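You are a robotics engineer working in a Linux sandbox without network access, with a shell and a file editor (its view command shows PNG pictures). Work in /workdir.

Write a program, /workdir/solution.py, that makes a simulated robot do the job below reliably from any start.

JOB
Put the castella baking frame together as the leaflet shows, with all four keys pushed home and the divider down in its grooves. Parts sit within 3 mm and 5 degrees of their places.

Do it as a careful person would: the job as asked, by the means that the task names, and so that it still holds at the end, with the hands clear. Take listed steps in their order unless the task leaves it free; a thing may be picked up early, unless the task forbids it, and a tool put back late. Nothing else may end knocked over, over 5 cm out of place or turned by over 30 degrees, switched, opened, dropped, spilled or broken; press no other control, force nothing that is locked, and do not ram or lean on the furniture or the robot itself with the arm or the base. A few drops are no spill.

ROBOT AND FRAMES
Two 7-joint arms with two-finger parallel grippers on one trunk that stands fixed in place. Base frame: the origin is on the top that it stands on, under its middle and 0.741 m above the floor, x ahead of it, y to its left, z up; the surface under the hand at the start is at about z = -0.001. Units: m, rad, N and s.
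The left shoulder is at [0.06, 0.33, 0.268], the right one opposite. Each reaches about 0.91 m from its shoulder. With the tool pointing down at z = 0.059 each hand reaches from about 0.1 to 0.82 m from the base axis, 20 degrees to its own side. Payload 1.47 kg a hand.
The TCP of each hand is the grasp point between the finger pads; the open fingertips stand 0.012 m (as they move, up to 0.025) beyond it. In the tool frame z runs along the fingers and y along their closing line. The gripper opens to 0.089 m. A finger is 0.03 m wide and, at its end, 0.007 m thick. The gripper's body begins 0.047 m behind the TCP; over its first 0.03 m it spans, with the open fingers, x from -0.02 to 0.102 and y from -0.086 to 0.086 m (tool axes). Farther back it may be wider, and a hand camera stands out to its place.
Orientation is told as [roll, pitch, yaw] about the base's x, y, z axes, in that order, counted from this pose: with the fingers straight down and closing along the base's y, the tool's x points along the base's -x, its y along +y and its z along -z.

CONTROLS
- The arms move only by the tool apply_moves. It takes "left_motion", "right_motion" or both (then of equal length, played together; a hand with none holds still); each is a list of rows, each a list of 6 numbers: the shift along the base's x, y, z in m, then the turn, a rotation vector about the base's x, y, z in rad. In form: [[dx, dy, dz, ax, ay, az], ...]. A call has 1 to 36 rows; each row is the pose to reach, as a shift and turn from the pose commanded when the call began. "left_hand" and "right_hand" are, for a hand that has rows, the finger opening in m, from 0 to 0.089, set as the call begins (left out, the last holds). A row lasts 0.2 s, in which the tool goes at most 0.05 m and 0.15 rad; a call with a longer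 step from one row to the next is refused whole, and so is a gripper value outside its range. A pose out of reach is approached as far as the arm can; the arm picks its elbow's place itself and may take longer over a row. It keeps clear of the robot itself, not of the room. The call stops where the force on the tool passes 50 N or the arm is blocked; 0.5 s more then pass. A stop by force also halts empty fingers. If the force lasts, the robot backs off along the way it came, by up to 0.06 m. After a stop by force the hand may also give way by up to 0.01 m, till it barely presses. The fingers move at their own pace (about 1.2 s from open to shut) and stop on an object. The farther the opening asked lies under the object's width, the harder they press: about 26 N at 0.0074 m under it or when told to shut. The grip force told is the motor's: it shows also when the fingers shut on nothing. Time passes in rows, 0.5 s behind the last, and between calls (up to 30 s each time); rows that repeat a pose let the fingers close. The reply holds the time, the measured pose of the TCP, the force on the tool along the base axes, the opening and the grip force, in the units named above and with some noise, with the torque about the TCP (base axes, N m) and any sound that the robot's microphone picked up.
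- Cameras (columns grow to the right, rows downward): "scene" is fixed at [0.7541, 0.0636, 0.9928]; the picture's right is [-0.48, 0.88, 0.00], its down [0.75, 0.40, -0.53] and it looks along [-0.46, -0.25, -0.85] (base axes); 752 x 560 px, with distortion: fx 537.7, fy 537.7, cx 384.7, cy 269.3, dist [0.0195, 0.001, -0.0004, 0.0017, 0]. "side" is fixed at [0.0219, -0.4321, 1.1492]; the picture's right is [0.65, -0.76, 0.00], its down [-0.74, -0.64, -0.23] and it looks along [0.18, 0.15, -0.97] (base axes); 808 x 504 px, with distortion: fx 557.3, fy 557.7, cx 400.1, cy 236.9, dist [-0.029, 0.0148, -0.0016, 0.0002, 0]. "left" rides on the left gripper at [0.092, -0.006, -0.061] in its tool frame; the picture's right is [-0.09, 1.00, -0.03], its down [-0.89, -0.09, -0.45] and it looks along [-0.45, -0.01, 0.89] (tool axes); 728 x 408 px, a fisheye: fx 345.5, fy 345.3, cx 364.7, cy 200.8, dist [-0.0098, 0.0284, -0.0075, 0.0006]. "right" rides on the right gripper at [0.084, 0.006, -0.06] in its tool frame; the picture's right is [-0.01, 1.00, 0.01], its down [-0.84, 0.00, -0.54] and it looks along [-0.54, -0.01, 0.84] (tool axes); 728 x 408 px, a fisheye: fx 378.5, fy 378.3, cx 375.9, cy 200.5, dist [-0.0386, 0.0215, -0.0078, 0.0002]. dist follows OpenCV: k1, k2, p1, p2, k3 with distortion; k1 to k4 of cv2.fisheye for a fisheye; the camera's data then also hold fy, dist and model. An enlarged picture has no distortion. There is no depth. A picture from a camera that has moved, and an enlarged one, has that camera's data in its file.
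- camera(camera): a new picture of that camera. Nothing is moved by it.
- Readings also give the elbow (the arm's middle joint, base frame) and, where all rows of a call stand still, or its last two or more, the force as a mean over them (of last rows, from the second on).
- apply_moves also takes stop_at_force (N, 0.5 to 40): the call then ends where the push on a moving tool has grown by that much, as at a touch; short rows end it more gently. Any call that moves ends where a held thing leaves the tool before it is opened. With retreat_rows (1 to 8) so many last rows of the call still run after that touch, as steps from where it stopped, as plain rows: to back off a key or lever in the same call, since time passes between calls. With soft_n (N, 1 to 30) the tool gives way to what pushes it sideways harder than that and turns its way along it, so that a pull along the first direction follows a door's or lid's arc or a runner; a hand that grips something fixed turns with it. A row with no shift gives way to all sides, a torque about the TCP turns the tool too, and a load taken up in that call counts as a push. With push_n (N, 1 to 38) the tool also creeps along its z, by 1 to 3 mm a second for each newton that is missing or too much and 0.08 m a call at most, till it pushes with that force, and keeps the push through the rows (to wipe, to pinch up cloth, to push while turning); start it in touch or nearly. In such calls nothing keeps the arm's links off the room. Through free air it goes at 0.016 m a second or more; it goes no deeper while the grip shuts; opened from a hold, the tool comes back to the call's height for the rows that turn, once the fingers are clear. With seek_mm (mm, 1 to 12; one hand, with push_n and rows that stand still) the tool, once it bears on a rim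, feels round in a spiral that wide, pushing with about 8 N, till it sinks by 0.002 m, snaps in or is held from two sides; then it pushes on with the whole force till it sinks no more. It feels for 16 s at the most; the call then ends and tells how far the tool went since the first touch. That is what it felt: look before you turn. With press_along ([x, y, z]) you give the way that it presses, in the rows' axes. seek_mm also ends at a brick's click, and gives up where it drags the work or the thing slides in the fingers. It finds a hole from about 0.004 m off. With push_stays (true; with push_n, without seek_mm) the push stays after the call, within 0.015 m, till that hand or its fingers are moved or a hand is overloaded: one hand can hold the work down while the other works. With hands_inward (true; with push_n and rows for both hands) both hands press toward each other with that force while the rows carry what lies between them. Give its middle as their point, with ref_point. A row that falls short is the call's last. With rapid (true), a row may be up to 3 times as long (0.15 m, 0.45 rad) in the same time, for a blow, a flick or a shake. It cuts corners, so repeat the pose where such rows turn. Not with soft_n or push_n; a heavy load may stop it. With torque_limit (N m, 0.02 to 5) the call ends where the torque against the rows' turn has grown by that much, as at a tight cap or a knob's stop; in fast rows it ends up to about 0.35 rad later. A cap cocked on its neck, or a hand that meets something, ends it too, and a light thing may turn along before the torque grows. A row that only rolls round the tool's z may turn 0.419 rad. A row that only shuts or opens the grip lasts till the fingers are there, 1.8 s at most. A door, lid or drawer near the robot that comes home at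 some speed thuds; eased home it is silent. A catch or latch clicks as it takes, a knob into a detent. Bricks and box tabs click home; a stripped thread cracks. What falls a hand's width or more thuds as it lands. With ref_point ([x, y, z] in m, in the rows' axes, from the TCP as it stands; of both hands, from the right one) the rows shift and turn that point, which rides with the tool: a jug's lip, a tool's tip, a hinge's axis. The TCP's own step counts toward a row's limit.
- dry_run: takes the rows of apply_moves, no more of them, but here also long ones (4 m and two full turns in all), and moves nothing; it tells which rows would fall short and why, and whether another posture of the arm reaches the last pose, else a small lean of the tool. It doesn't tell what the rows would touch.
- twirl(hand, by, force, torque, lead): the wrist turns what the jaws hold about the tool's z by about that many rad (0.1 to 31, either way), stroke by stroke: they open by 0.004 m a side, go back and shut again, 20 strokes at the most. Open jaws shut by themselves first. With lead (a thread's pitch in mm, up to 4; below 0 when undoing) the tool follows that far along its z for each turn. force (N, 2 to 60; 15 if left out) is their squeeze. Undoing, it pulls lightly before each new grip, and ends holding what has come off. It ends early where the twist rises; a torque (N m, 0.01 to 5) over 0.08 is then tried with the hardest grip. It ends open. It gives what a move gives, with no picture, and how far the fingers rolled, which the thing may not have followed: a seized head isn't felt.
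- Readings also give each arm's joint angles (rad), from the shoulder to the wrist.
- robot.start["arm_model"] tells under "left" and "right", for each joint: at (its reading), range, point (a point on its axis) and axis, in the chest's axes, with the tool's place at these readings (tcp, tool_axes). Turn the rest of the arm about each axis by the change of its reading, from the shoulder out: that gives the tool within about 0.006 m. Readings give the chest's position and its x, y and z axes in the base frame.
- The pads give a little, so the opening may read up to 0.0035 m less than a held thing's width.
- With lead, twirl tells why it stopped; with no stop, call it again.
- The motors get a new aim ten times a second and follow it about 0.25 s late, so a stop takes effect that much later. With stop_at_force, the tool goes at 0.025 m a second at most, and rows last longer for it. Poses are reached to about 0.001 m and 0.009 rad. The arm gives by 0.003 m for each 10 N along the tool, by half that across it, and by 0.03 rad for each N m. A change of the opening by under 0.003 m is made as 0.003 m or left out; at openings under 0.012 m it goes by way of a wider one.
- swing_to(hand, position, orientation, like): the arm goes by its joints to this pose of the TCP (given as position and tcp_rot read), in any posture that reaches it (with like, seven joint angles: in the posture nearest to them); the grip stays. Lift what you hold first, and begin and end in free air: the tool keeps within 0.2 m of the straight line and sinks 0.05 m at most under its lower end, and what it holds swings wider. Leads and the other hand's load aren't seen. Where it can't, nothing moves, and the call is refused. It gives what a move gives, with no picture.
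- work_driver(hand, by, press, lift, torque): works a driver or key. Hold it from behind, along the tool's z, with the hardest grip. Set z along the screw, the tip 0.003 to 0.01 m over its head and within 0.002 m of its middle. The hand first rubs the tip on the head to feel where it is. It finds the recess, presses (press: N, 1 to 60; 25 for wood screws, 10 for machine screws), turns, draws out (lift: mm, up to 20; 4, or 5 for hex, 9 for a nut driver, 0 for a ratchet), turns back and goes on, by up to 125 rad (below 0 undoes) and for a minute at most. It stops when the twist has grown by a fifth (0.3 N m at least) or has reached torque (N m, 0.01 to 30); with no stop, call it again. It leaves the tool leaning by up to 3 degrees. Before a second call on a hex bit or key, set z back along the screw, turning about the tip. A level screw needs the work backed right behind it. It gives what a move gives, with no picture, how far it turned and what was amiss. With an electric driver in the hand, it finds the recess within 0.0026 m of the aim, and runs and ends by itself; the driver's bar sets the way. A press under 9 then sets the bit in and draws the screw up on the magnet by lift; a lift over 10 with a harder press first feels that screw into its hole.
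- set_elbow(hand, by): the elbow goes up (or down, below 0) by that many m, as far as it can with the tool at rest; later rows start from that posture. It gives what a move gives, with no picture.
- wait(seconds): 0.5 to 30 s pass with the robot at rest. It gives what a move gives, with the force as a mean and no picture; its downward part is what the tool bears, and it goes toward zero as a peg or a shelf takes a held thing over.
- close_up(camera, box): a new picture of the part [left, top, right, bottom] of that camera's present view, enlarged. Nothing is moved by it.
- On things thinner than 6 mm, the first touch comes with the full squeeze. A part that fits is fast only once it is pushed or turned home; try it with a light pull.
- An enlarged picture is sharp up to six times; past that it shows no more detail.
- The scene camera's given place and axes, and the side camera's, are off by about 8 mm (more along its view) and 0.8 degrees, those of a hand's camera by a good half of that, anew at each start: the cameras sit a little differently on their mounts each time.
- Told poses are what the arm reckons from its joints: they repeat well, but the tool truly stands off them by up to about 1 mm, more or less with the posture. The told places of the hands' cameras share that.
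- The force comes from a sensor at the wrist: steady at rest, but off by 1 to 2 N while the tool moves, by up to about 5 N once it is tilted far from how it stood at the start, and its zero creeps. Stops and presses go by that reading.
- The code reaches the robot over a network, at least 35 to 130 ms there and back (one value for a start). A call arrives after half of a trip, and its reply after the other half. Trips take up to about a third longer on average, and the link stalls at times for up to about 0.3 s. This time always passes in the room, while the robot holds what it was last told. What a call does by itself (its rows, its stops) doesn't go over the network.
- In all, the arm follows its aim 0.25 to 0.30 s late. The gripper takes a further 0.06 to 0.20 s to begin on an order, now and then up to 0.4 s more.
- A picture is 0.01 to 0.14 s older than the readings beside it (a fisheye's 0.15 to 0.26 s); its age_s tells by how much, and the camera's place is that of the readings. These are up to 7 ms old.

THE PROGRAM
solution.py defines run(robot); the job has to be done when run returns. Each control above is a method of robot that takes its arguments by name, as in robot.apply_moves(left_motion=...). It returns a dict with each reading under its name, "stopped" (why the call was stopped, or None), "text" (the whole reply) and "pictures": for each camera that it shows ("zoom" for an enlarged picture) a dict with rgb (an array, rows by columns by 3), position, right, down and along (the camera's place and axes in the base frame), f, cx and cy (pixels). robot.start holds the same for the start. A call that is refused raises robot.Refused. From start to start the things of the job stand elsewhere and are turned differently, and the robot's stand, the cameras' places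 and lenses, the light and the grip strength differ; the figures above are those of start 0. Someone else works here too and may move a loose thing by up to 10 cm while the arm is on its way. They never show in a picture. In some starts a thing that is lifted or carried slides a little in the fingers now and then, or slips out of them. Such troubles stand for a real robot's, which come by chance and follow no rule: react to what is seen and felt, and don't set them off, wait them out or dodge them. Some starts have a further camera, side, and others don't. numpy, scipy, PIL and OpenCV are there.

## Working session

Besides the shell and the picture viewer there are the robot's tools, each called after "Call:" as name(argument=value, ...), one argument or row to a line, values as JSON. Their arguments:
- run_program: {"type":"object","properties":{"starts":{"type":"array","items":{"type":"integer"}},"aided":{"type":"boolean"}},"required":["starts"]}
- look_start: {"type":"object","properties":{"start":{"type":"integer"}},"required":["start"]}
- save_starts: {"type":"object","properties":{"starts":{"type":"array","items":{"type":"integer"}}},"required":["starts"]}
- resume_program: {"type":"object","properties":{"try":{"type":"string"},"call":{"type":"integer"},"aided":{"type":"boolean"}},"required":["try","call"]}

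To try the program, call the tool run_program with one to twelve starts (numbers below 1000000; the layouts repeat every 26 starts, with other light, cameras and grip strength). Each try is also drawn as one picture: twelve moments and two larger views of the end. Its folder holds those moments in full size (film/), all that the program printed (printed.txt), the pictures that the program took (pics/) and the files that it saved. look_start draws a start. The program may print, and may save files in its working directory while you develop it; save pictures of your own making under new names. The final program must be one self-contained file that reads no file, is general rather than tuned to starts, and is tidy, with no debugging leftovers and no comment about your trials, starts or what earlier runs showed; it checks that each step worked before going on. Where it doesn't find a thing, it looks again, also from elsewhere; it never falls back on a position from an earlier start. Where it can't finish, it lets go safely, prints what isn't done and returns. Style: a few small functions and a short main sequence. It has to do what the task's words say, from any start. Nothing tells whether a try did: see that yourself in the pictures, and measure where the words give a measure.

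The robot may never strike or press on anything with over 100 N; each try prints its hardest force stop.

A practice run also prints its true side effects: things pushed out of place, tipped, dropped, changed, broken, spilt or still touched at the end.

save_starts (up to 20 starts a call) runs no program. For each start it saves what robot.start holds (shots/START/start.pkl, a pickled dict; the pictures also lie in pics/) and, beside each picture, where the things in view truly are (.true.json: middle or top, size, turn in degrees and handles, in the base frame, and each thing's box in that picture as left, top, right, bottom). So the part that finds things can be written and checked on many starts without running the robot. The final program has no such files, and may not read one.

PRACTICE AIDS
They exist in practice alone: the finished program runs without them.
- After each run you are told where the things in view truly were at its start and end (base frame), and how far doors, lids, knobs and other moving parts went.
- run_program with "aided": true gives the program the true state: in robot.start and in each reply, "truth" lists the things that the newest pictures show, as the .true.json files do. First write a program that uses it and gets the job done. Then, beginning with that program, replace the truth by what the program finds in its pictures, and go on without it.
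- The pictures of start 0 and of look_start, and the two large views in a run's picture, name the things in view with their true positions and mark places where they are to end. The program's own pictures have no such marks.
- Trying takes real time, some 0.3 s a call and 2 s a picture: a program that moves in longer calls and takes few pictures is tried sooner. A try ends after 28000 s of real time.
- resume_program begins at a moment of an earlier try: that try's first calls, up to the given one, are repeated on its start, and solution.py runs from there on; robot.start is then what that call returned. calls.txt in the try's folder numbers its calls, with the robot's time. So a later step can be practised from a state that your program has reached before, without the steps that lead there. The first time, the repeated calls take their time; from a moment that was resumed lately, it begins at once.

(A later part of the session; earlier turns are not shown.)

Call:
run_program(
  starts=[9110,9111,9112,9113,9114,9115,9116,9117,9118,9119],
)

```text
start 9110: the program ran to its end; ended at 564 s after 318 calls; force stops 0; side effects: none; picture: runs/048_start9110/film.png
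truly, at the start (base frame, m): long frame side middle [0.492, -0.209, 0.041], turned -179.0 degrees; short frame end middle [0.383, -0.124, 0.041], turned 107.0 degrees; long frame side middle [0.838, -0.155, 0.041], turned -177.0 degrees; loaf divider middle [0.236, -0.07, 0.041], turned -176.0 degrees; frame key middle [0.174, -0.17, 0.056], turned 5.0 degrees; frame key middle [0.168, -0.108, 0.056], turned 5.0 degrees; short frame end middle [0.623, -0.086, 0.041], turned -100.0 degrees; frame key middle [0.163, -0.047, 0.056], turned 5.0 degrees; frame key middle [0.158, 0.014, 0.056], turned 5.0 degrees; leaflet middle [0.484, -0.35, 0.126], turned 178.0 degrees; green prep board middle [0.509, -0.07, -0.001], turned 178.0 degrees; key holder middle [0.166, -0.081, 0.029], turned 5.0 degrees
truly, at the end (base frame, m): long frame side middle [0.474, 0.055, 0.041], turned 177.0 degrees; short frame end middle [0.369, -0.006, 0.041], turned -3.0 degrees; long frame side middle [0.467, -0.076, 0.041], turned -3.0 degrees; loaf divider middle [0.471, -0.011, 0.041], turned -3.0 degrees; frame key middle [0.568, -0.101, 0.058], turned 177.0 degrees; frame key middle [0.373, 0.081, 0.058], turned -2.0 degrees; short frame end middle [0.572, -0.015, 0.041], turned -3.0 degrees; frame key middle [0.364, -0.092, 0.058], turned 177.0 degrees; frame key middle [0.576, 0.072, 0.058], turned -2.0 degrees; leaflet middle [0.484, -0.35, 0.126], turned 178.0 degrees; open biscuit bag middle [0.248, -0.724, 0.114], turned -98.0 degrees; bag sealer power button middle [0.46, -0.749, 0.133], slid to -0.0 (shut 0.0, open 0.004)
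truly, parts that move: bag sealer power button slides from 0 (shut) to 4 (open) mm: -0 at the start, -0 to -0 on the way, -0 at the end
The frame is together.

start 9111: the program ran to its end; ended at 560 s after 305 calls; force stops 0; side effects: none; picture: runs/048_start9111/film.png
truly, at the start (base frame, m): long frame side middle [0.62, -0.166, 0.042], turned -114.0 degrees; short frame end middle [0.32, -0.124, 0.042], turned 3.0 degrees; long frame side middle [0.852, -0.242, 0.042], turned 97.0 degrees; loaf divider middle [0.272, -0.139, 0.042], turned -8.0 degrees; frame key middle [0.17, -0.199, 0.057], turned -10.0 degrees; frame key middle [0.164, -0.14, 0.057], turned -12.0 degrees; short frame end middle [0.573, -0.184, 0.042], turned -23.0 degrees; frame key middle [0.177, -0.08, 0.057], turned -12.0 degrees; frame key middle [0.19, -0.019, 0.057], turned -12.0 degrees; leaflet middle [0.48, -0.421, 0.127], turned 170.0 degrees; green prep board middle [0.531, -0.146, 0.0], turned 170.0 degrees; key holder middle [0.169, -0.113, 0.031], turned -12.0 degrees; bag sealer power button middle [0.383, -0.81, 0.134], slid to -0.0 (shut 0.0, open 0.004)
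truly, at the end (base frame, m): long frame side middle [0.398, -0.077, 0.042], turned -100.0 degrees; short frame end middle [0.444, -0.189, 0.042], turned 80.0 degrees; long frame side middle [0.528, -0.1, 0.042], turned 80.0 degrees; loaf divider middle [0.464, -0.089, 0.042], turned 80.0 degrees; frame key middle [0.53, -0.204, 0.059], turned -101.0 degrees; frame key middle [0.567, -0.004, 0.059], turned -100.0 degrees; short frame end middle [0.481, 0.011, 0.042], turned 80.0 degrees; frame key middle [0.359, -0.174, 0.059], turned 80.0 degrees; frame key middle [0.396, 0.027, 0.059], turned 80.0 degrees; leaflet middle [0.48, -0.421, 0.127], turned 170.0 degrees; open biscuit bag middle [0.154, -0.748, 0.116], turned 93.0 degrees; bag sealer power button middle [0.383, -0.81, 0.134], slid to -0.0 (shut 0.0, open 0.004)
truly, parts that move: bag sealer power button slides from 0 (shut) to 4 (open) mm: -0 at the start, -0 to -0 on the way, -0 at the end
The frame is together.

start 9112: the program ran to its end; ended at 594 s after 317 calls; force stops 0; side effects: none; picture: runs/048_start9112/film.png
truly, at the start (base frame, m): long frame side middle [0.517, -0.022, 0.045], turned 15.0 degrees; short frame end middle [0.313, -0.042, 0.045], turned -160.0 degrees; long frame side middle [0.788, -0.057, 0.045], turned -74.0 degrees; loaf divider middle [0.263, -0.024, 0.045], turned 21.0 degrees; frame key middle [0.223, -0.142, 0.059], turned 26.0 degrees; frame key middle [0.198, -0.091, 0.059], turned 26.0 degrees; short frame end middle [0.677, 0.026, 0.045], turned -18.0 degrees; frame key middle [0.174, -0.04, 0.059], turned 26.0 degrees; frame key middle [0.149, 0.011, 0.059], turned 26.0 degrees; leaflet middle [0.558, -0.259, 0.133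], turned -172.0 degrees; key holder middle [0.188, -0.069, 0.034], turned 26.0 degrees; green prep board middle [0.518, 0.018, 0.006], turned -172.0 degrees
truly, at the end (base frame, m): long frame side middle [0.404, 0.006, 0.045], turned -82.0 degrees; short frame end middle [0.477, -0.079, 0.045], turned 98.0 degrees; long frame side middle [0.525, 0.022, 0.045], turned 98.0 degrees; loaf divider middle [0.466, 0.014, 0.045], turned 98.0 degrees; frame key middle [0.532, 0.117, 0.06], turned -82.0 degrees; frame key middle [0.556, -0.068, 0.06], turned -82.0 degrees; short frame end middle [0.452, 0.107, 0.045], turned -82.0 degrees; frame key middle [0.398, -0.09, 0.06], turned 98.0 degrees; frame key middle [0.373, 0.096, 0.06], turned 98.0 degrees; leaflet middle [0.558, -0.259, 0.133], turned -172.0 degrees; open biscuit bag middle [0.326, -0.674, 0.121], turned -64.0 degrees; bag sealer power button middle [0.589, -0.658, 0.14], slid to -0.0 (shut 0.0, open 0.004)
truly, parts that move: bag sealer power button slides from 0 (shut) to 4 (open) mm: -0 at the start, -0 to -0 on the way, -0 at the end
The frame is together.

start 9113: the program ran to its end; ended at 567 s after 314 calls; force stops 0; side effects: none; picture: runs/048_start9113/film.png
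truly, at the start (base frame, m): long frame side middle [0.53, 0.0, 0.042], turned 21.0 degrees; short frame end middle [0.464, 0.053, 0.042], turned -75.0 degrees; long frame side middle [0.81, 0.143, 0.042], turned 113.0 degrees; loaf divider middle [0.287, -0.04, 0.042], turned 177.0 degrees; frame key middle [0.186, -0.152, 0.057], turned 4.0 degrees; frame key middle [0.182, -0.088, 0.057], turned 4.0 degrees; short frame end middle [0.686, -0.032, 0.042], turned -89.0 degrees; frame key middle [0.177, -0.024, 0.057], turned 4.0 degrees; frame key middle [0.172, 0.04, 0.057], turned 4.0 degrees; leaflet middle [0.589, -0.209, 0.125], turned -166.0 degrees; key holder middle [0.179, -0.06, 0.03], turned 4.0 degrees; green prep board middle [0.521, 0.062, -0.001], turned -166.0 degrees
truly, at the end (base frame, m): long frame side middle [0.465, -0.022, 0.042], turned 15.0 degrees; short frame end middle [0.346, 0.018, 0.042], turned 14.0 degrees; long frame side middle [0.431, 0.111, 0.042], turned -165.0 degrees; loaf divider middle [0.449, 0.044, 0.042], turned -166.0 degrees; frame key middle [0.324, 0.105, 0.059], turned 14.0 degrees; frame key middle [0.573, -0.016, 0.059], turned -166.0 degrees; short frame end middle [0.55, 0.071, 0.042], turned 14.0 degrees; frame key middle [0.368, -0.07, 0.059], turned -166.0 degrees; frame key middle [0.528, 0.159, 0.059], turned 15.0 degrees; open biscuit bag middle [0.403, -0.659, 0.114], turned -56.0 degrees; leaflet middle [0.589, -0.209, 0.125], turned -166.0 degrees
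truly, parts that move: bag sealer power button slides from 0 (shut) to 4 (open) mm: -0 at the start, -0 to -0 on the way, -0 at the end
The frame is together.

start 9114: the program ran to its end; ended at 792 s after 426 calls; force stops 0; side effects: none; picture: runs/048_start9114/film.png
truly, at the start (base frame, m): long frame side middle [0.352, -0.207, 0.04], turned 169.0 degrees; short frame end middle [0.354, -0.313, 0.04], turned 89.0 degrees; long frame side middle [0.462, 0.185, 0.04], turned 2.0 degrees; loaf divider middle [0.33, -0.366, 0.04], turned -90.0 degrees; frame key middle [0.412, -0.478, 0.054], turned 93.0 degrees; frame key middle [0.353, -0.481, 0.054], turned 93.0 degrees; short frame end middle [0.355, -0.101, 0.04], turned -80.0 degrees; frame key middle [0.295, -0.484, 0.054], turned 93.0 degrees; frame key middle [0.237, -0.486, 0.054], turned 93.0 degrees; key holder middle [0.328, -0.482, 0.03], turned 93.0 degrees; green prep board middle [0.336, -0.128, 0.0], turned -97.0 degrees; leaflet middle [0.613, -0.162, 0.127], turned -97.0 degrees
truly, at the end (base frame, m): long frame side middle [0.372, -0.07, 0.04], turned -8.0 degrees; short frame end middle [0.285, 0.005, 0.04], turned 172.0 degrees; long frame side middle [0.389, 0.054, 0.04], turned 172.0 degrees; loaf divider middle [0.381, -0.008, 0.04], turned -8.0 degrees; frame key middle [0.487, 0.059, 0.056], turned -8.0 degrees; frame key middle [0.274, -0.076, 0.056], turned 172.0 degrees; short frame end middle [0.475, -0.022, 0.04], turned 172.0 degrees; frame key middle [0.296, 0.086, 0.056], turned -8.0 degrees; frame key middle [0.464, -0.103, 0.056], turned 172.0 degrees; key holder middle [0.328, -0.482, 0.03], turned 93.0 degrees
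Setback: a long side slipped out of the left hand.
Setback: a key slipped out of the right hand.
The frame is together.

start 9115: the program ran to its end; ended at 528 s after 297 calls; force stops 0; side effects: none; picture: runs/048_start9115/film.png
truly, at the start (base frame, m): long frame side middle [0.426, 0.031, 0.041], turned -84.0 degrees; short frame end middle [0.377, -0.011, 0.041], turned 13.0 degrees; long frame side middle [0.885, 0.082, 0.041], turned 29.0 degrees; loaf divider middle [0.295, -0.01, 0.041], turned -170.0 degrees; frame key middle [0.195, 0.058, 0.056], turned -168.0 degrees; frame key middle [0.208, -0.005, 0.056], turned -168.0 degrees; short frame end middle [0.702, 0.034, 0.041], turned 0.0 degrees; frame key middle [0.221, -0.069, 0.056], turned -168.0 degrees; frame key middle [0.233, -0.132, 0.056], turned -168.0 degrees; leaflet middle [0.598, -0.224, 0.124], turned -170.0 degrees; green prep board middle [0.552, 0.052, -0.003], turned -170.0 degrees; key holder middle [0.213, -0.033, 0.029], turned -168.0 degrees
truly, at the end (base frame, m): long frame side middle [0.425, 0.03, 0.041], turned -84.0 degrees; short frame end middle [0.483, 0.144, 0.041], turned -84.0 degrees; long frame side middle [0.563, 0.045, 0.041], turned 96.0 degrees; loaf divider middle [0.494, 0.037, 0.041], turned -84.0 degrees; frame key middle [0.414, -0.079, 0.058], turned 96.0 degrees; frame key middle [0.393, 0.134, 0.058], turned 96.0 degrees; short frame end middle [0.504, -0.069, 0.041], turned -84.0 degrees; frame key middle [0.595, -0.059, 0.058], turned -84.0 degrees; frame key middle [0.574, 0.154, 0.058], turned -84.0 degrees; open biscuit bag middle [0.463, -0.638, 0.112], turned -89.0 degrees; leaflet middle [0.598,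 -0.224, 0.124], turned -170.0 degrees
truly, parts that move: bag sealer power button slides from 0 (shut) to 4 (open) mm: -0 at the start, -0 to -0 on the way, -0 at the end
The frame is together.

start 9116: the program ran to its end; ended at 1309 s after 686 calls; force stops 0; side effects: none; picture: runs/048_start9116/film.png
truly, at the start (base frame, m): long frame side middle [0.52, -0.058, 0.036], turned 64.0 degrees; short frame end middle [0.324, -0.081, 0.036], turned -149.0 degrees; long frame side middle [0.857, -0.136, 0.036], turned 73.0 degrees; loaf divider middle [0.258, -0.063, 0.036], turned -162.0 degrees; frame key middle [0.176, -0.196, 0.049], turned -4.0 degrees; frame key middle [0.173, -0.114, 0.05], turned -5.0 degrees; short frame end middle [0.707, -0.107, 0.036], turned -151.0 degrees; frame key middle [0.167, -0.071, 0.049], turned 11.0 degrees; frame key middle [0.184, -0.02, 0.05], turned 4.0 degrees; leaflet middle [0.539, -0.351, 0.125], turned 179.0 degrees; green prep board middle [0.516, -0.07, -0.002], turned 179.0 degrees; key holder middle [0.19, -0.107, 0.026], turned 4.0 degrees
truly, at the end (base frame, m): long frame side middle [0.503, -0.059, 0.036], turned -91.0 degrees; short frame end middle [0.441, -0.15, 0.036], turned 89.0 degrees; long frame side middle [0.383, -0.057, 0.036], turned -91.0 degrees; loaf divider middle [0.444, -0.058, 0.036], turned 89.0 degrees; frame key middle [0.523, 0.033, 0.052], turned -91.0 degrees; frame key middle [0.365, 0.037, 0.052], turned 89.0 degrees; short frame end middle [0.445, 0.035, 0.036], turned 89.0 degrees; frame key middle [0.52, -0.152, 0.052], turned -92.0 degrees; frame key middle [0.362, -0.149, 0.052], turned 89.0 degrees; leaflet middle [0.539,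 -0.351, 0.125], turned 179.0 degrees; open biscuit bag middle [0.223, -0.716, 0.114], turned 65.0 degrees; bag sealer power button middle [0.474, -0.749, 0.132], slid to -0.0 (shut 0.0, open 0.004)
truly, parts that move: bag sealer power button slides from 0 (shut) to 4 (open) mm: -0 at the start, -0 to -0 on the way, -0 at the end
Setback: a short end slipped out of the left hand.
Setback: a short end slipped out of the left hand.
Setback: the fingers did not close on the short end.
Setback: a long side slipped out of the left hand.
Setback: a key is not where it was.
Setback: a key slipped out of the right hand.
Setback: the fingers met something beside the key.
The frame is together.

start 9117: the program ran to its end; ended at 751 s after 394 calls; force stops 0; side effects: none; picture: runs/048_start9117/film.png
truly, at the start (base frame, m): long frame side middle [0.508, 0.02, 0.046], turned -10.0 degrees; short frame end middle [0.334, -0.038, 0.046], turned 7.0 degrees; long frame side middle [0.799, 0.024, 0.046], turned -42.0 degrees; loaf divider middle [0.246, -0.028, 0.046], turned -149.0 degrees; frame key middle [0.118, 0.007, 0.061], turned -160.0 degrees; frame key middle [0.14, -0.053, 0.061], turned -160.0 degrees; short frame end middle [0.676, -0.031, 0.046], turned 107.0 degrees; frame key middle [0.162, -0.114, 0.061], turned -160.0 degrees; frame key middle [0.185, -0.174, 0.061], turned -160.0 degrees; green prep board middle [0.502, 0.034, 0.003], turned -168.0 degrees; leaflet middle [0.561, -0.239, 0.13], turned -168.0 degrees; key holder middle [0.15, -0.08, 0.034], turned -160.0 degrees
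truly, at the end (base frame, m): long frame side middle [0.519, -0.034, 0.046], turned 12.0 degrees; short frame end middle [0.609, 0.055, 0.046], turned -168.0 degrees; long frame side middle [0.491, 0.1, 0.046], turned -168.0 degrees; loaf divider middle [0.506, 0.033, 0.046], turned 12.0 degrees; frame key middle [0.42, -0.078, 0.064], turned -168.0 degrees; frame key middle [0.59, 0.144, 0.064], turned 12.0 degrees; short frame end middle [0.401, 0.011, 0.046], turned 12.0 degrees; frame key middle [0.628, -0.033, 0.064], turned -168.0 degrees; frame key middle [0.382, 0.099, 0.064], turned 12.0 degrees; open biscuit bag middle [0.362, -0.651, 0.118], turned -84.0 degrees; bag sealer power button middle [0.62, -0.636, 0.137], slid to -0.0 (shut 0.0, open 0.004); open biscuit bag middle [0.369, -0.78, 0.118], turned -67.0 degrees; leaflet middle [0.561, -0.239, 0.13], turned -168.0 degrees
truly, parts that move: bag sealer power button slides from 0 (shut) to 4 (open) mm: -0 at the start, -0 to -0 on the way, -0 at the end
Setback: a short end slipped out of the right hand.
The frame is together.

start 9118: the program ran to its end; ended at 591 s after 326 calls; force stops 0; side effects: none; picture: runs/048_start9118/film.png
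truly, at the start (base frame, m): long frame side middle [0.479, -0.076, 0.043], turned 65.0 degrees; short frame end middle [0.397, -0.079, 0.043], turned 161.0 degrees; long frame side middle [0.397, 0.394, 0.043], turned 97.0 degrees; loaf divider middle [0.392, -0.255, 0.043], turned 77.0 degrees; frame key middle [0.502, -0.331, 0.057], turned 103.0 degrees; frame key middle [0.444, -0.345, 0.057], turned 103.0 degrees; short frame end middle [0.412, 0.201, 0.043], turned 86.0 degrees; frame key middle [0.386, -0.358, 0.057], turned 103.0 degrees; frame key middle [0.327, -0.371, 0.057], turned 103.0 degrees; leaflet middle [0.657, 0.024, 0.129], turned -88.0 degrees; green prep board middle [0.378, 0.016, 0.002], turned -88.0 degrees; key holder middle [0.418, -0.351, 0.032], turned 103.0 degrees
truly, at the end (base frame, m): long frame side middle [0.469, 0.0, 0.043], turned 93.0 degrees; short frame end middle [0.41, -0.101, 0.043], turned -88.0 degrees; long frame side middle [0.342, -0.006, 0.043], turned -88.0 degrees; loaf divider middle [0.406, -0.003, 0.043], turned 92.0 degrees; frame key middle [0.494, -0.098, 0.059], turned -88.0 degrees; frame key middle [0.318, 0.093, 0.059], turned 93.0 degrees; short frame end middle [0.402, 0.096, 0.043], turned 92.0 degrees; frame key middle [0.486, 0.099, 0.059], turned -88.0 degrees; frame key middle [0.326, -0.104, 0.059], turned 92.0 degrees
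The frame is together.

start 9119: the program ran to its end; ended at 560 s after 315 calls; force stops 0; side effects: none; picture: runs/048_start9119/film.png
truly, at the start (base frame, m): long frame side middle [0.448, 0.044, 0.042], turned 78.0 degrees; short frame end middle [0.4, -0.166, 0.042], turned 46.0 degrees; long frame side middle [0.414, 0.391, 0.042], turned 180.0 degrees; loaf divider middle [0.339, -0.214, 0.042], turned 82.0 degrees; frame key middle [0.431, -0.33, 0.056], turned 73.0 degrees; frame key middle [0.375, -0.313, 0.056], turned 73.0 degrees; short frame end middle [0.432, 0.247, 0.042], turned -26.0 degrees; frame key middle [0.318, -0.295, 0.056], turned 73.0 degrees; frame key middle [0.262, -0.278, 0.056], turned 73.0 degrees; green prep board middle [0.366, 0.059, 0.002], turned -98.0 degrees; key holder middle [0.35, -0.305, 0.031], turned 73.0 degrees; leaflet middle [0.643, 0.022, 0.129], turned -98.0 degrees
truly, at the end (base frame, m): long frame side middle [0.448, 0.044, 0.042], turned 77.0 degrees; short frame end middle [0.407, 0.153, 0.042], turned -103.0 degrees; long frame side middle [0.325, 0.072, 0.042], turned -103.0 degrees; loaf divider middle [0.387, 0.058, 0.042], turned -103.0 degrees; frame key middle [0.446, -0.055, 0.058], turned -102.0 degrees; frame key middle [0.327, 0.171, 0.058], turned 77.0 degrees; short frame end middle [0.365, -0.037, 0.042], turned 77.0 degrees; frame key middle [0.488, 0.134, 0.058], turned -103.0 degrees; frame key middle [0.285, -0.019, 0.058], turned 77.0 degrees
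The frame is together.
```

```bash
cd /workdir && ls runs | tail -15 && ls runs/048_start9116 runs/048_start9116/film && cat runs/048_start9116/printed.txt && cat tmp/m.py
```

```text
043_start5208
043_start5209
044_start304
045_start304
048_start9110
048_start9111
048_start9112
048_start9113
048_start9114
048_start9115
048_start9116
048_start9117
048_start9118
048_start9119
x033_start37
runs/048_start9116:
calls.txt
film
film.png
pics
printed.txt
solution.py

runs/048_start9116/film:
00_0s.png
01_63s.png
02_110s.png
03_173s.png
04_245s.png
05_370s.png
06_502s.png
07_730s.png
08_810s.png
09_998s.png
10_1148s.png
11_1309s.png
Setback: a short end slipped out of the left hand.
Setback: a short end slipped out of the left hand.
Setback: the fingers did not close on the short end.
Setback: a long side slipped out of the left hand.
Setback: a key is not where it was.
Setback: a key slipped out of the right hand.
Setback: the fingers met something beside the key.
The frame is together.
"""deviation of the true end poses (mm, degrees) from the seats, seen from either long side"""
import numpy as np
def check(name,length,sides,ends,div,keys):
    s=length/266; S,E,D,K=(np.array(v,float) for v in (sides,ends,[div],keys)); P=np.vstack([S,E,D,K]); worst=0
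    mid=S[:,:3].mean(0); x=np.r_[(E[0]-E[1])[:2],0]; x/=np.linalg.norm(x)
    x=x*2*200+sum((k[:3]-mid)*[1,1,0]*np.sign((k[:3]-mid)@x) for k in K); x/=np.linalg.norm(x)
    L=(P[:,:3]-mid)@np.array([x,np.cross([0,0,1],x),[0,0,1]]).T
    off=L-np.sign(L+1e-9)*s*np.array([(0,64.34,0)]*2+[(100,0,0)]*2+[(0,0,0)]+[(100,84.34,16.3)]*4)
    rel=max(np.linalg.norm(off-off[k],axis=1).max() for k in (0,1))
    yaw=np.degrees(np.arctan2(x[1],x[0])); turn=abs((P[:,3]-yaw+90)%180-90).max()
    facing=set(np.round(np.cos(np.radians(K[:,3]-yaw))*np.sign(L[5:,1]))), set(np.round(np.cos(np.radians(S[:,3]-yaw))*np.sign(L[:2,1])))
    print(name,'about the middle %.1f mm, from either side %.1f mm, turn %.1f deg'%(np.linalg.norm(off,axis=1).max(),rel,turn),'corners',len({tuple(np.sign(l[:2])) for l in L[5:]}),'keys/sides facing',[[int(v) for v in f] for f in facing])
if __name__=='__main__':
    check(5200,259,[(401,96,45,174),(386,-29,45,-6)],[(490,23,45,174),(297,44,45,-6)],(394,34,45,-7),[(306,126,61,-6),(499,105,61,-6),(481,-59,61,173),(287,-38,61,174)])
    check(5201,252,[(421,-24,45,-92),(544,-29,45,88)],[(486,68,45,88),(479,-121,45,88)],(483,-26,45,-92),[(567,65,61,-93),(560,-124,61,-92),(399,-118,61,88),(406,72,61,88)])
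    check(5202,251,[(390,-1,35,-77),(509,25,35,102)],[(470,-80,35,-77),(430,104,35,102)],(450,11,35,-78),[(508,121,51,-77),(392,-98,51,102),(548,-63,51,-78),(351,87,51,103)])
    check(5203,259,[(350,156,40,-175),(362,31,40,5)],[(453,103,40,6),(259,85,40,-175)],(356,93,40,6),[(444,185,56,6),(267,2,56,-175),(461,20,56,-175),(251,167,56,5)])
    check(5204,266,[(416,47,40,-79),(543,71,40,101)],[(499,-38,40,101),(461,158,40,-79)],(481,59,40,-79),[(545,173,56,-79),(415,-55,56,100),(378,142,56,100),(582,-22,56,-80)])
    check(5205,249,[(373,-5,34,-75),(489,26,34,105)],[(454,-79,34,105),(407,101,34,105)],(430,11,34,-75),[(377,-99,50,104),(531,-59,50,-76),(484,121,50,-75),(330,81,50,105)])
    check(5206,269,[(366,143,40,-165),(399,17,40,15)],[(480,105,40,-165),(285,54,40,14)],(383,79,40,-165),[(306,-29,57,-165),(502,22,57,-165),(263,137,57,14),(458,188,57,15)])
    check(5207,250,[(379,-106,36,-103),(497,-134,36,77)],[(416,-211,36,-103),(460,-29,36,-103)],(439,-121,36,-103),[(494,-229,52,-104),(538,-47,52,-104),(338,-193,52,77),(382,-10,52,77)])
    check(5208,280,[(431,-41,41,-97),(566,-57,41,83)],[(511,55,41,-97),(486,-153,41,83)],(498,-49,41,83),[(600,44,58,-97),(575,-164,58,-97),(397,-143,58,83),(422,66,58,83)])
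    check(5209,260,[(418,23,45,-77),(542,53,45,103)],[(457,133,45,-76),(502,-57,45,-76)],(481,38,45,-76),[(538,153,62,-77),(421,-77,62,103),(376,113,62,104),(583,-38,62,-77)])
```

```bash
cd /workdir && ls runs/048_start9116/pics | tail -20; wc -l dev/*.py solution.py; cmp solution.py tmp/final_b.py && echo same
```

```text
719_left.json
719_left.png
721_left.json
721_left.png
723_left.json
723_left.png
725_left.json
725_left.png
729_right.json
729_right.png
731_right.json
731_right.png
733_right.json
733_right.png
735_right.json
735_right.png
738_scene.json
738_scene.png
739_side.json
739_side.png
   101 dev/dbg.py
   273 dev/p1_geometry.py
   148 dev/p2_views.py
   402 dev/p3_robot.py
   452 dev/p4_vision.py
   320 dev/p5_handling.py
   393 dev/p6_assembly.py
    16 dev/res.py
    29 dev/x1.py
    16 dev/x10.py
    23 dev/x11.py
    33 dev/x12.py
    62 dev/x2.py
    27 dev/x3.py
    29 dev/x4.py
     4 dev/x5.py
    24 dev/x6.py
    26 dev/x7.py
    19 dev/x8.py
    19 dev/x9.py
    85 dev/x_base.py
  1959 solution.py
  4460 total
same
```

View /workdir/runs/048_start9116/film.png

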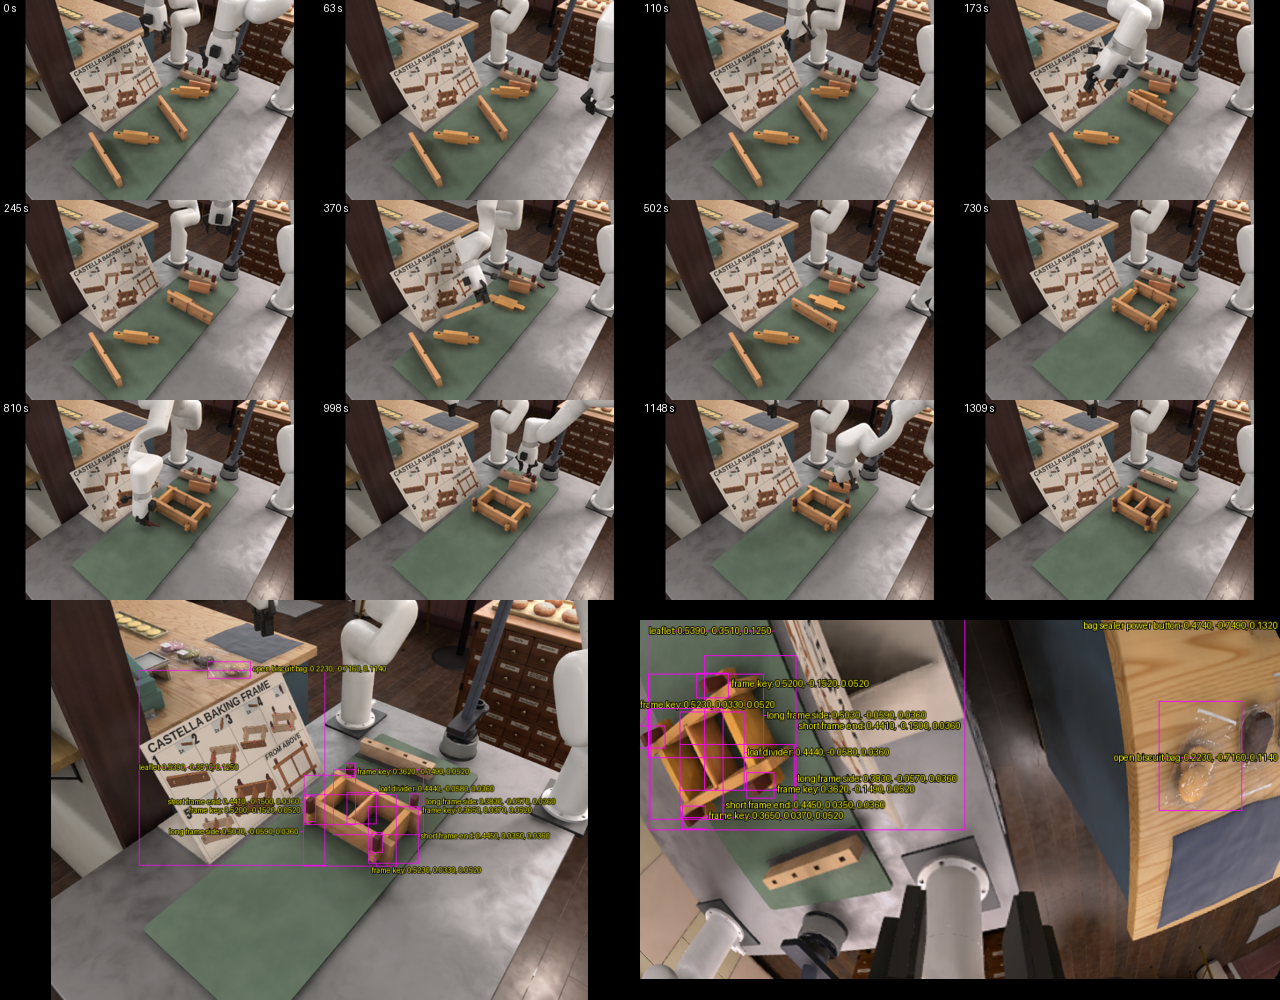

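```bash
cd /workdir && cat dev/p1_geometry.py dev/p2_views.py
```

```text
"""Puts the castella baking frame together: a side, both ends, the other side, four keys, the divider.

Parts are found by fitting their edges to the pictures, which also calibrates the cameras.
Every move is checked beforehand against a box model of the arms and the bench, and every
step is checked afterwards by looking.
"""
import collections
import functools
import itertools

import cv2
import numpy as np
from scipy.spatial.distance import cdist
from scipy.spatial.transform import Rotation

X, Y, Z = np.eye(3)
NIL = np.zeros(3)
MM = 0.001
inv, norm = np.linalg.inv, np.linalg.norm


class Setback(Exception):
    """A step did not go as planned, so it has to be planned again from what is seen now."""


def attempt(step, *arguments):
    """The step's result, or None where it meets a setback."""
    try:
        return step(*arguments)
    except Setback:
        return None


# ---------------------------------------------------------------- poses and boxes

def unit(v):
    return v / (norm(v, axis=-1, keepdims=True) + 1e-12)


def dot(a, b):
    return np.einsum("...i,...i", a, b)


def corner_angle(a, b, opposite):
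    """The angle between the sides a and b of a triangle."""
    return np.arccos((a ** 2 + b ** 2 - opposite ** 2) / (2 * a * b))


def pose(at=NIL, turn=NIL):
    """4 x 4 poses from places and rotation vectors."""
    turn = np.array(turn, float)
    T = np.zeros(np.broadcast_shapes(np.shape(at), turn.shape)[:-1] + (4, 4))
    T[..., :3, :3] = Rotation.from_rotvec(turn.reshape(-1, 3)).as_matrix().reshape(turn.shape + (3,))
    T[..., :3, 3], T[..., 3, 3] = at, 1
    return T


def framed(at, x, y, z):
    """4 x 4 poses from places and axes."""
    top = np.stack(np.broadcast_arrays(x, y, z, at), -1)
    return np.concatenate([top, np.broadcast_to([0, 0, 0, 1.0], top.shape[:-2] + (1, 4))], -2)


def place(T):
    return T[..., :3, 3]


def axis(T, k):
    return T[..., :3, k]


def apply(T, points):
    return points @ T[..., :3, :3].swapaxes(-1, -2) + place(T)[..., None, :]


def moved(T, shift=NIL, turn=NIL):
    """T shifted, and turned about its own origin, in base axes."""
    result = pose(shift, turn) @ T
    result[..., :3, 3] = place(T) + shift
    return result


def plumb(T):
    """T, turned as little as it takes to set one of its axes upright."""
    k = np.argmax(abs(T[2, :3]))
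    return moved(T, turn=Rotation.align_vectors([Z * np.sign(T[2, k])], [axis(T, k)])[0].as_rotvec())


def change(a, b):
    """The shift and turn that take pose a to the poses b."""
    turn = b[..., :3, :3] @ a[..., :3, :3].swapaxes(-1, -2)
    turn = Rotation.from_matrix(turn.reshape(-1, 3, 3)).as_rotvec().reshape(turn.shape[:-1])
    return np.concatenate([place(b) - place(a), turn], -1)


def near(a, b, shift, turn):
    way = change(a, b)
    return (norm(way[..., :3], axis=-1) < shift) & (norm(way[..., 3:], axis=-1) < turn)


def line(a, b, step, turn=0.1):
    """Evenly spaced poses from a to b."""
    way = change(a, b)
    t = np.linspace(0, 1, 2 + int(max(norm(way[:3]) / step, norm(way[3:]) / turn)))[:, None]
    return moved(a, t * way[:3], t * way[3:])


def choices(*values):
    """Every combination of the values, as one column for each kind."""
    return [column.reshape(-1, 1) for column in np.meshgrid(*values)]


def boxes(*spans):
    """Boxes (three axes, middle, half sizes) from spans x0, x1, y0, y1, z0, z1 in mm."""
    spans = np.reshape(spans, (-1, 3, 2)) * MM
    axes = np.broadcast_to(np.eye(3), (len(spans), 3, 3))
    return np.concatenate([axes, spans.mean(2)[:, None], np.ptp(spans, axis=2)[:, None] / 2], 1)


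def placed(T, solid, scale=1.0):
    """The boxes of a solid at each of the poses T."""
    result = (solid * np.c_[[1, 1, 1, scale, scale]]) @ T[..., None, :3, :3].swapaxes(-1, -2)
    result[..., 3, :] += place(T)[..., None, :]
    result[..., 4, :] = solid[:, 4] * scale
    return result


def grown(solid, margin):
    return solid + np.c_[[0, 0, 0, 0, margin]]


def covered(points, solid):
    """Which of the points lie in one of the boxes."""
    return sum(((abs((points - box[3]) @ box[:3].T) < box[4]).all(1) for box in solid), np.zeros(len(points))) > 0


def separation(a, b):
    """How far apart boxes are, pair by pair, along their best separating axis."""
    a, b = (np.ascontiguousarray(np.moveaxis(c, 0, -1), np.float32) for c in (a, b))
    crossed = np.cross(a[:3, None], b[None, :3], axis=2).reshape((9,) + a.shape[1:])
    ways = np.ascontiguousarray(np.concatenate([a[:3], b[:3], crossed + 1e-4]))
    spokes = np.concatenate([a[:3] * a[4, :, None], b[:3] * b[4, :, None], a[3:4] - b[3:4]])
    spans = abs(np.einsum("win,kin->kwn", ways, spokes))
    return ((spans[6] - spans[:6].sum(0)) / norm(ways, axis=1)).max(0)


def gap(solids, others, enough=0.03):
    """The clearance, up to `enough`, between each of the solids and the other boxes."""
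    own = solids.reshape(-1, 5, 3)
    reach, other_reach = (np.einsum("nki,nk->in", abs(c[:, :3]), c[:, 4]) for c in (own, others))
    i, j = np.nonzero(np.all([abs(own[:, 3, k, None] - others[:, 3, k]) < reach[k, :, None] + (other_reach[k] + enough)
                              for k in range(3)], 0))
    result = np.full(len(own), float(enough))
    for first in range(0, len(i), 2000):
        batch = slice(first, first + 2000)
        np.minimum.at(result, i[batch], separation(own[i[batch]], others[j[batch]]).astype(float))
    return result.reshape(solids.shape[:-2]).min(-1)


def first_hit(eye, rays, solid):
    """How far each ray from the eye goes before it enters one of the boxes."""
    if len(rays) > 10000:
        return np.concatenate([first_hit(eye, half, solid) for half in np.array_split(rays, 2)])
    start = dot(solid[:, :3], (eye - solid[:, 3])[:, None]).astype(np.float32)
    half = (solid[:, 4] - 0.02 * MM).astype(np.float32)
    enter, leave = -np.inf, np.inf
    for k in range(3):
        pace = (1 / (rays @ solid[:, k].T + 1e-9)).astype(np.float32)
        middle, span = -start[:, k] * pace, half[:, k] * abs(pace)
        enter, leave = np.maximum(enter, middle - span), np.minimum(leave, middle + span)
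    return np.where((enter < leave) & (enter > 0), enter, np.inf).min(1, initial=np.inf)


# ---------------------------------------------------------------- the parts' shapes

def ring(points):
    return list(zip(points, points[1:] + points[:1]))


def loft(*rings):
    """The edges of a solid that runs through these rings of points."""
    rails = [edge for a, b in zip(rings, rings[1:]) for edge in zip(a, b)]
    return ring(rings[0]) + ring(rings[-1]) + rails


def level_ring(x0, x1, y, z):
    return [(x0, -y, z), (x1, -y, z), (x1, y, z), (x0, y, z)]


def both_ends(edges):
    return edges + [[(-x, y, z) for x, y, z in edge] for edge in edges]


class Shape:
    """A part at its nominal size, given in mm: x runs along it, y through it and z up."""

    def __init__(self, name, edges, bulk, solid=None, alike=(), similar=(), spacing=7, bevel=0, holes=()):
        self.name, self.holes = name, np.reshape(holes, (-1, 1)) * MM * X
        self.bulk = boxes(*bulk)                    # its outline; the first box is the one to grip
        self.solid = boxes(*(solid or bulk))        # with its holes
        self.half = (abs(self.bulk[:, 3]) + self.bulk[:, 4]).max(0)
        self.alike = pose(turn=np.pi * np.array([NIL, *alike]))         # half turns that change nothing
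        self.similar = pose(turn=np.pi * np.array([NIL, *similar]))     # half turns that change little
        points, tangents = [], []
        for a, b in np.array(edges, float):
            count = max(2 + 2 * bevel, round(norm(b - a) / spacing))
            points += [a + (b - a) * (k + 1) / (count + 1) for k in range(count)]
            tangents += [unit(b - a)] * count
        self.points, self.tangents = np.array(points) * MM, np.array(tangents)
        self.bevels = bevel * MM * (abs(self.points - self.bulk[0, 3]) < self.bulk[0, 4] + 1e-6).all(1)
        around = unit(np.array(list(itertools.product((-2, -0.7, 0.7, 2), repeat=3))))
        self.inward = unit(self.contains(self.points[:, None] + 2.5 * MM * around) @ around)
        cloud = np.random.default_rng(0).uniform(-1, 1, (400, 3)) * self.half
        self.inside = cloud[self.contains(cloud, MM)][:48]

    def contains(self, points, margin=0.0):
        return (abs(points[..., None, :] - self.solid[:, 3]) < self.solid[:, 4] - margin).all(-1).any(-1)


def side_shape():
    outline = [(-133, -9), (133, -9), (133, 9), (5.6, 9), (5.6, 3.1), (-5.6, 3.1), (-5.6, 9), (-133, 9)]
    mortise = [(90.25, -15.8), (109.75, -15.8), (109.75, 15.8), (90.25, 15.8)]
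    edges = loft(*([(x, y, z) for x, y in outline] for z in (-35, 35)))
    edges += both_ends(loft(*([(x, y, z) for x, z in mortise] for y in (-9, 9))))
    solid = [(-6, 6, -9, 3.1, -35, 35)]
    for s in (-1, 1):
        solid += [(5.6 * s, 90.25 * s, -9, 9, -35, 35), (109.75 * s, 133 * s, -9, 9, -35, 35),
                  (90 * s, 110 * s, -9, 9, 15.8, 35), (90 * s, 110 * s, -9, 9, -35, -15.8)]
    return Shape("long side", edges, [(-133, 133, -9, 9, -35, 35)], solid, alike=[Y], similar=[Z])


def end_shape():
    def section(x, y, z):
        return [(x, -y, -z), (x, y, -z), (x, y, z), (x, -y, z)]

    edges = loft(section(99.5, 9, 15.2), section(103.5, 7, 13.2))[4:]
    for s in (-1, 1):
        edges += ring(level_ring(72.4, 84, 4.35, 15.2 * s)) + [[(55, -9, 35 * s), (55, 9, 35 * s)]]
        for y in (-9, 9):
            steps = [(0, y, 35 * s), (55, y, 35 * s), (55, y, 15.2 * s), (99.5, y, 15.2 * s)]
            edges += list(zip(steps, steps[1:]))
    body = (-55, 55, -9, 9, -35, 35)
    solid = [body] + [(-99.5 - 2 * c, 99.5 + 2 * c, c - 9, 9 - c, c - 15.2, 15.2 - c) for c in (0, 1, 2)]
    return Shape("short end", both_ends(edges), [body, (-103.5, 103.5, -9, 9, -15.2, 15.2)], solid,
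                 alike=[X, Y, Z], spacing=5, holes=(-78, 78))


def divider_shape():
    rings = [level_ring(c - 60.8, 60.8 - c, 5 - c, z) for c, z in ((1.2, -35), (0, -32), (0, 32), (1.2, 35))]
    solid = [(-60.8, 60.8, -5, 5, -32, 32), (-59.6, 59.6, -3.8, 3.8, -35, 35)]
    return Shape("divider", loft(*rings[1:3]) + ring(rings[0]) + ring(rings[3]), [(-60.8, 60.8, -5, 5, -35, 35)],
                 solid, alike=[X, Y, Z], spacing=6)


def key_shape():
    """The shank is flush with the head on the -x side, which goes against the frame."""
    head, shank = (-11, 11, -7, 7, -2.3, 42.9), (-11, -1, -4, 4, -42.9, -2.3)
    edges = loft(level_ring(-11, 11, 7, -2.3), level_ring(-11, 11, 7, 42.9))
    edges += loft(level_ring(-11, -1, 4, -2.7), level_ring(-11, -1, 4, -18),
                  level_ring(-11, -4.1, 4, -38.5), level_ring(-10, -5, 2.85, -42.9))[4:]
    solid = [head, (-11, -1, -4, 4, -18, -2), (-11, -2.6, -4, 4, -28, -2), (-11, -4.1, -4, 4, -38.5, -2),
             (-10, -5, -2.85, 2.85, -42.9, -2)]
    return Shape("key", edges, [head, shank], solid, similar=[Z], spacing=3, bevel=1)


def holder_shape():
    edges = loft(level_ring(-119, 119, 14.2, -19.5), level_ring(-119, 119, 14.2, 24.2))
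    block = (-119, 119, -14.2, 14.2, -19.5, 24)
    return Shape("key holder", edges, [block, (-125, 125, -31, 31, -24, -18)], [block], alike=[Z],
                 holes=(-90, -30, 30, 90))


SIDE, END, DIVIDER, KEY, HOLDER = side_shape(), end_shape(), divider_shape(), key_shape(), holder_shape()
from p1_geometry import *


# ---------------------------------------------------------------- cameras and pictures

class Camera:
    """What has been learnt about one camera: how it sits off its told pose, and its colour cast."""

    def __init__(self, name):
        self.name, self.error, self.tint = name, np.zeros(6), None

    def nudge(self, by):
        self.error = self.error + by


class View:
    """One picture, with the boxes of the robot and of the parts as they stood when it was taken."""

    def __init__(self, camera, picture, screens):
        self.camera, self.lens, self.error = camera, picture, np.zeros(6)
        rough = framed(*(np.array(picture[k], float) for k in ("position", "right", "down", "along")))
        self.told = pose(place(rough), Rotation.from_matrix(rough[:3, :3]).as_rotvec())
        self.screens = screens
        self.focal = np.array([picture["f"], picture.get("fy", picture["f"])])
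        self.middle = np.array([picture["cx"], picture["cy"]]) - 0.5
        self.rgb = cv2.GaussianBlur(picture["rgb"].astype(np.float32), (0, 0), 0.7)
        self.size = np.array(self.rgb.shape[1::-1])
        self.wood = self.redwood = None

    @property
    def tone(self):
        """Red against green, green against blue, and brightness, as logarithms."""
        level = np.log(cv2.GaussianBlur(self.rgb, (0, 0), 0.8) + 8)
        return np.dstack([level[..., :2] - level[..., 1:], level[..., 1]])

    @property
    def T(self):
        return moved(self.told @ pose(*self.camera.error.reshape(2, 3)), *self.error.reshape(2, 3))

    def nudge(self, by):
        self.error = self.error + by

    def radius(self, angle):
        """How far from the picture's middle a ray at this angle to the lens axis lands."""
        k = self.lens.get("dist", np.zeros(5))
        if self.lens.get("model") == "fisheye":
            return angle * np.polyval([k[3], k[2], k[1], k[0], 1], angle * angle)
        return np.tan(angle) * np.polyval([k[4], k[1], k[0], 1], np.tan(angle) ** 2)

    def project(self, points):
        """The pixels of these points, and which of them are in the picture."""
        T = self.T.astype(points.dtype)
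        local = (points - place(T)) @ T[:3, :3]
        off = np.hypot(local[..., 0], local[..., 1]) + 1e-12
        angle = np.arctan2(off, local[..., 2])
        flat = local[..., :2] * (self.radius(np.minimum(angle, 1.1)) / off)[..., None]
        if self.lens.get("model") == "radial":
            skew = np.array(self.lens["dist"][3:1:-1])
            flat = flat * (1 + 2 * flat @ skew)[..., None] + skew * dot(flat, flat)[..., None]
        pixels = flat * self.focal + self.middle
        return pixels, (angle < 0.98) & (pixels > 1).all(-1) & (pixels < self.size - 2).all(-1)

    def rays(self, step):
        """The direction of every step-th pixel."""
        pixels = np.dstack(np.meshgrid(*(np.arange(step // 2, n, step) for n in self.size)))
        flat, angles = (pixels - self.middle) / self.focal, np.linspace(0, 1.1, 100)
        angle = np.interp(norm(flat, axis=2), self.radius(angles), angles)[..., None]
        return np.dstack([unit(flat) * np.sin(angle), np.cos(angle)]) @ self.T[:3, :3].T

    def sees(self, points, solid=boxes()):
        """Which of the points are in the picture and hidden neither by the robot nor by the solid."""
        seen, eye = self.project(points)[1], place(self.T)
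        rays = points[seen] - eye
        seen[seen] = first_hit(eye, unit(rays), np.concatenate([self.screens, solid])) > norm(rays, axis=1) - MM
        return seen

    def mark_wood(self, board_points):
        """Rates each pixel from 0 to 1 as wood, and as the keys' dark red wood, by its tone against the board's."""
        if self.camera.tint is None and (seen := self.sees(board_points)).mean() > 0.2:
            tones = sample(self.tone, self.project(board_points[seen])[0])
            self.camera.tint = np.median(tones[tones[:, 0] < np.percentile(tones[:, 0], 30) + 0.08], 0)
        tone = self.tone - (self.neutral() + [-0.1, 0.21, -0.5] if self.camera.tint is None else self.camera.tint)
        self.wood = np.clip((tone @ [1, 0.45, 0] - 0.09) / 0.14, 0, 1).astype(np.float32)
        self.redwood = np.clip((tone @ [1, -0.3, -0.2] - 0.42) / 0.2, 0, 1).astype(np.float32) * self.wood

    def hidden(self):
        """The pixels that the robot covers."""
        rays = self.rays(8)
        hidden = np.isfinite(first_hit(place(self.T), rays.reshape(-1, 3), grown(self.screens, MM)))
        return cv2.resize(hidden.reshape(rays.shape[:2]).astype(np.float32), self.size)

    @property
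    def maybe_wood(self):
        return np.maximum(self.wood, self.hidden)

    def neutral(self):
        """The tone of the brighter grey things in the picture."""
        tone = self.tone
        pale = tone[(norm(tone[..., :2] - [0.03, 0.05], axis=2) < 0.2) & (self.rgb.max(2) < 250)]
        blue = pale @ [0, -1, 1]
        return np.median(pale[blue >= np.percentile(blue, 75)], 0) if len(pale) else np.array([0, 0, 5.0])

    def green(self):
        """The pixels of the board's colour; overexposed ones have no colour to go by."""
        redder, yellower, _ = np.moveaxis(cv2.GaussianBlur(self.tone, (0, 0), 1.5) - self.neutral(), -1, 0)
        return (yellower - 2 * redder > 0.2) & (redder < -0.02) & (yellower > -0.02) & (self.rgb[..., 0] < 235)


def sample(image, pixels):
    """The image's values at the nearest pixels."""
    column, row = np.moveaxis(np.rint(pixels).astype(int), -1, 0)
    return image[row.clip(0, image.shape[0] - 1), column.clip(0, image.shape[1] - 1)]


def find_board(views, level):
    """The pose of the green board's top, with x along it, and its half length and width."""
    cell = 0.005
    grid = np.dstack(np.broadcast_arrays(*np.meshgrid(np.arange(-0.2, 1.2, cell), np.arange(-1, 1, cell)), level))
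    votes, looks = np.zeros((2,) + grid.shape[:2])
    for view in views:
        seen = view.sees(grid.reshape(-1, 3)).reshape(looks.shape)
        looks += seen
        votes += seen & sample(view.green(), view.project(grid)[0])
    mask = cv2.morphologyEx((votes > looks / 3.5).astype(np.uint8), cv2.MORPH_OPEN, np.ones((5, 5)))
    count, labels = cv2.connectedComponents(cv2.dilate(mask, np.ones((13, 13))))
    if count < 2:
        raise Setback("the board is not in sight")
    cells = np.argwhere((labels == np.bincount(labels[mask > 0]).argmax()) & (mask > 0))
    points = grid[tuple(cells[::3].T)]
    frames = pose(turn=Z * np.radians(np.arange(0, 180, 0.5))[:, None])
    spans = np.percentile(apply(inv(frames), points), [0.5, 99.5], axis=1)
    best = np.argmin(spans[1, :, 1] - spans[0, :, 1])
    return frames[best] @ pose(spans[:, best].mean(0)), np.ptp(spans[:, best, :2], axis=0) / 2 / 0.99


def print_beside(board, views):
    """How much black print on a pale ground the pictures show along the board's +y edge; no one of them decides it."""
    along, up, deep = np.random.default_rng(0).uniform(0, 1, (3, 3000))
    points = apply(board, np.c_[0.36 * along - 0.18, 0.185 + 0.11 * up + 0.05 * deep, 0.03 + 0.19 * up])
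    inked, looks = 0, 1
    for view in views:
        grey = np.log(view.rgb[..., 1] + 8)
        pale = cv2.blur(grey, (21, 21)) > np.median(grey)
        ink = pale & (cv2.morphologyEx(grey, cv2.MORPH_BLACKHAT, np.ones((9, 9))) > 0.25)
        marks = sample(ink, view.project(points[view.sees(points)])[0])
        inked, looks = inked + min(marks.sum(), 0.15 * len(marks)), looks + len(marks)
    return inked / looks
```

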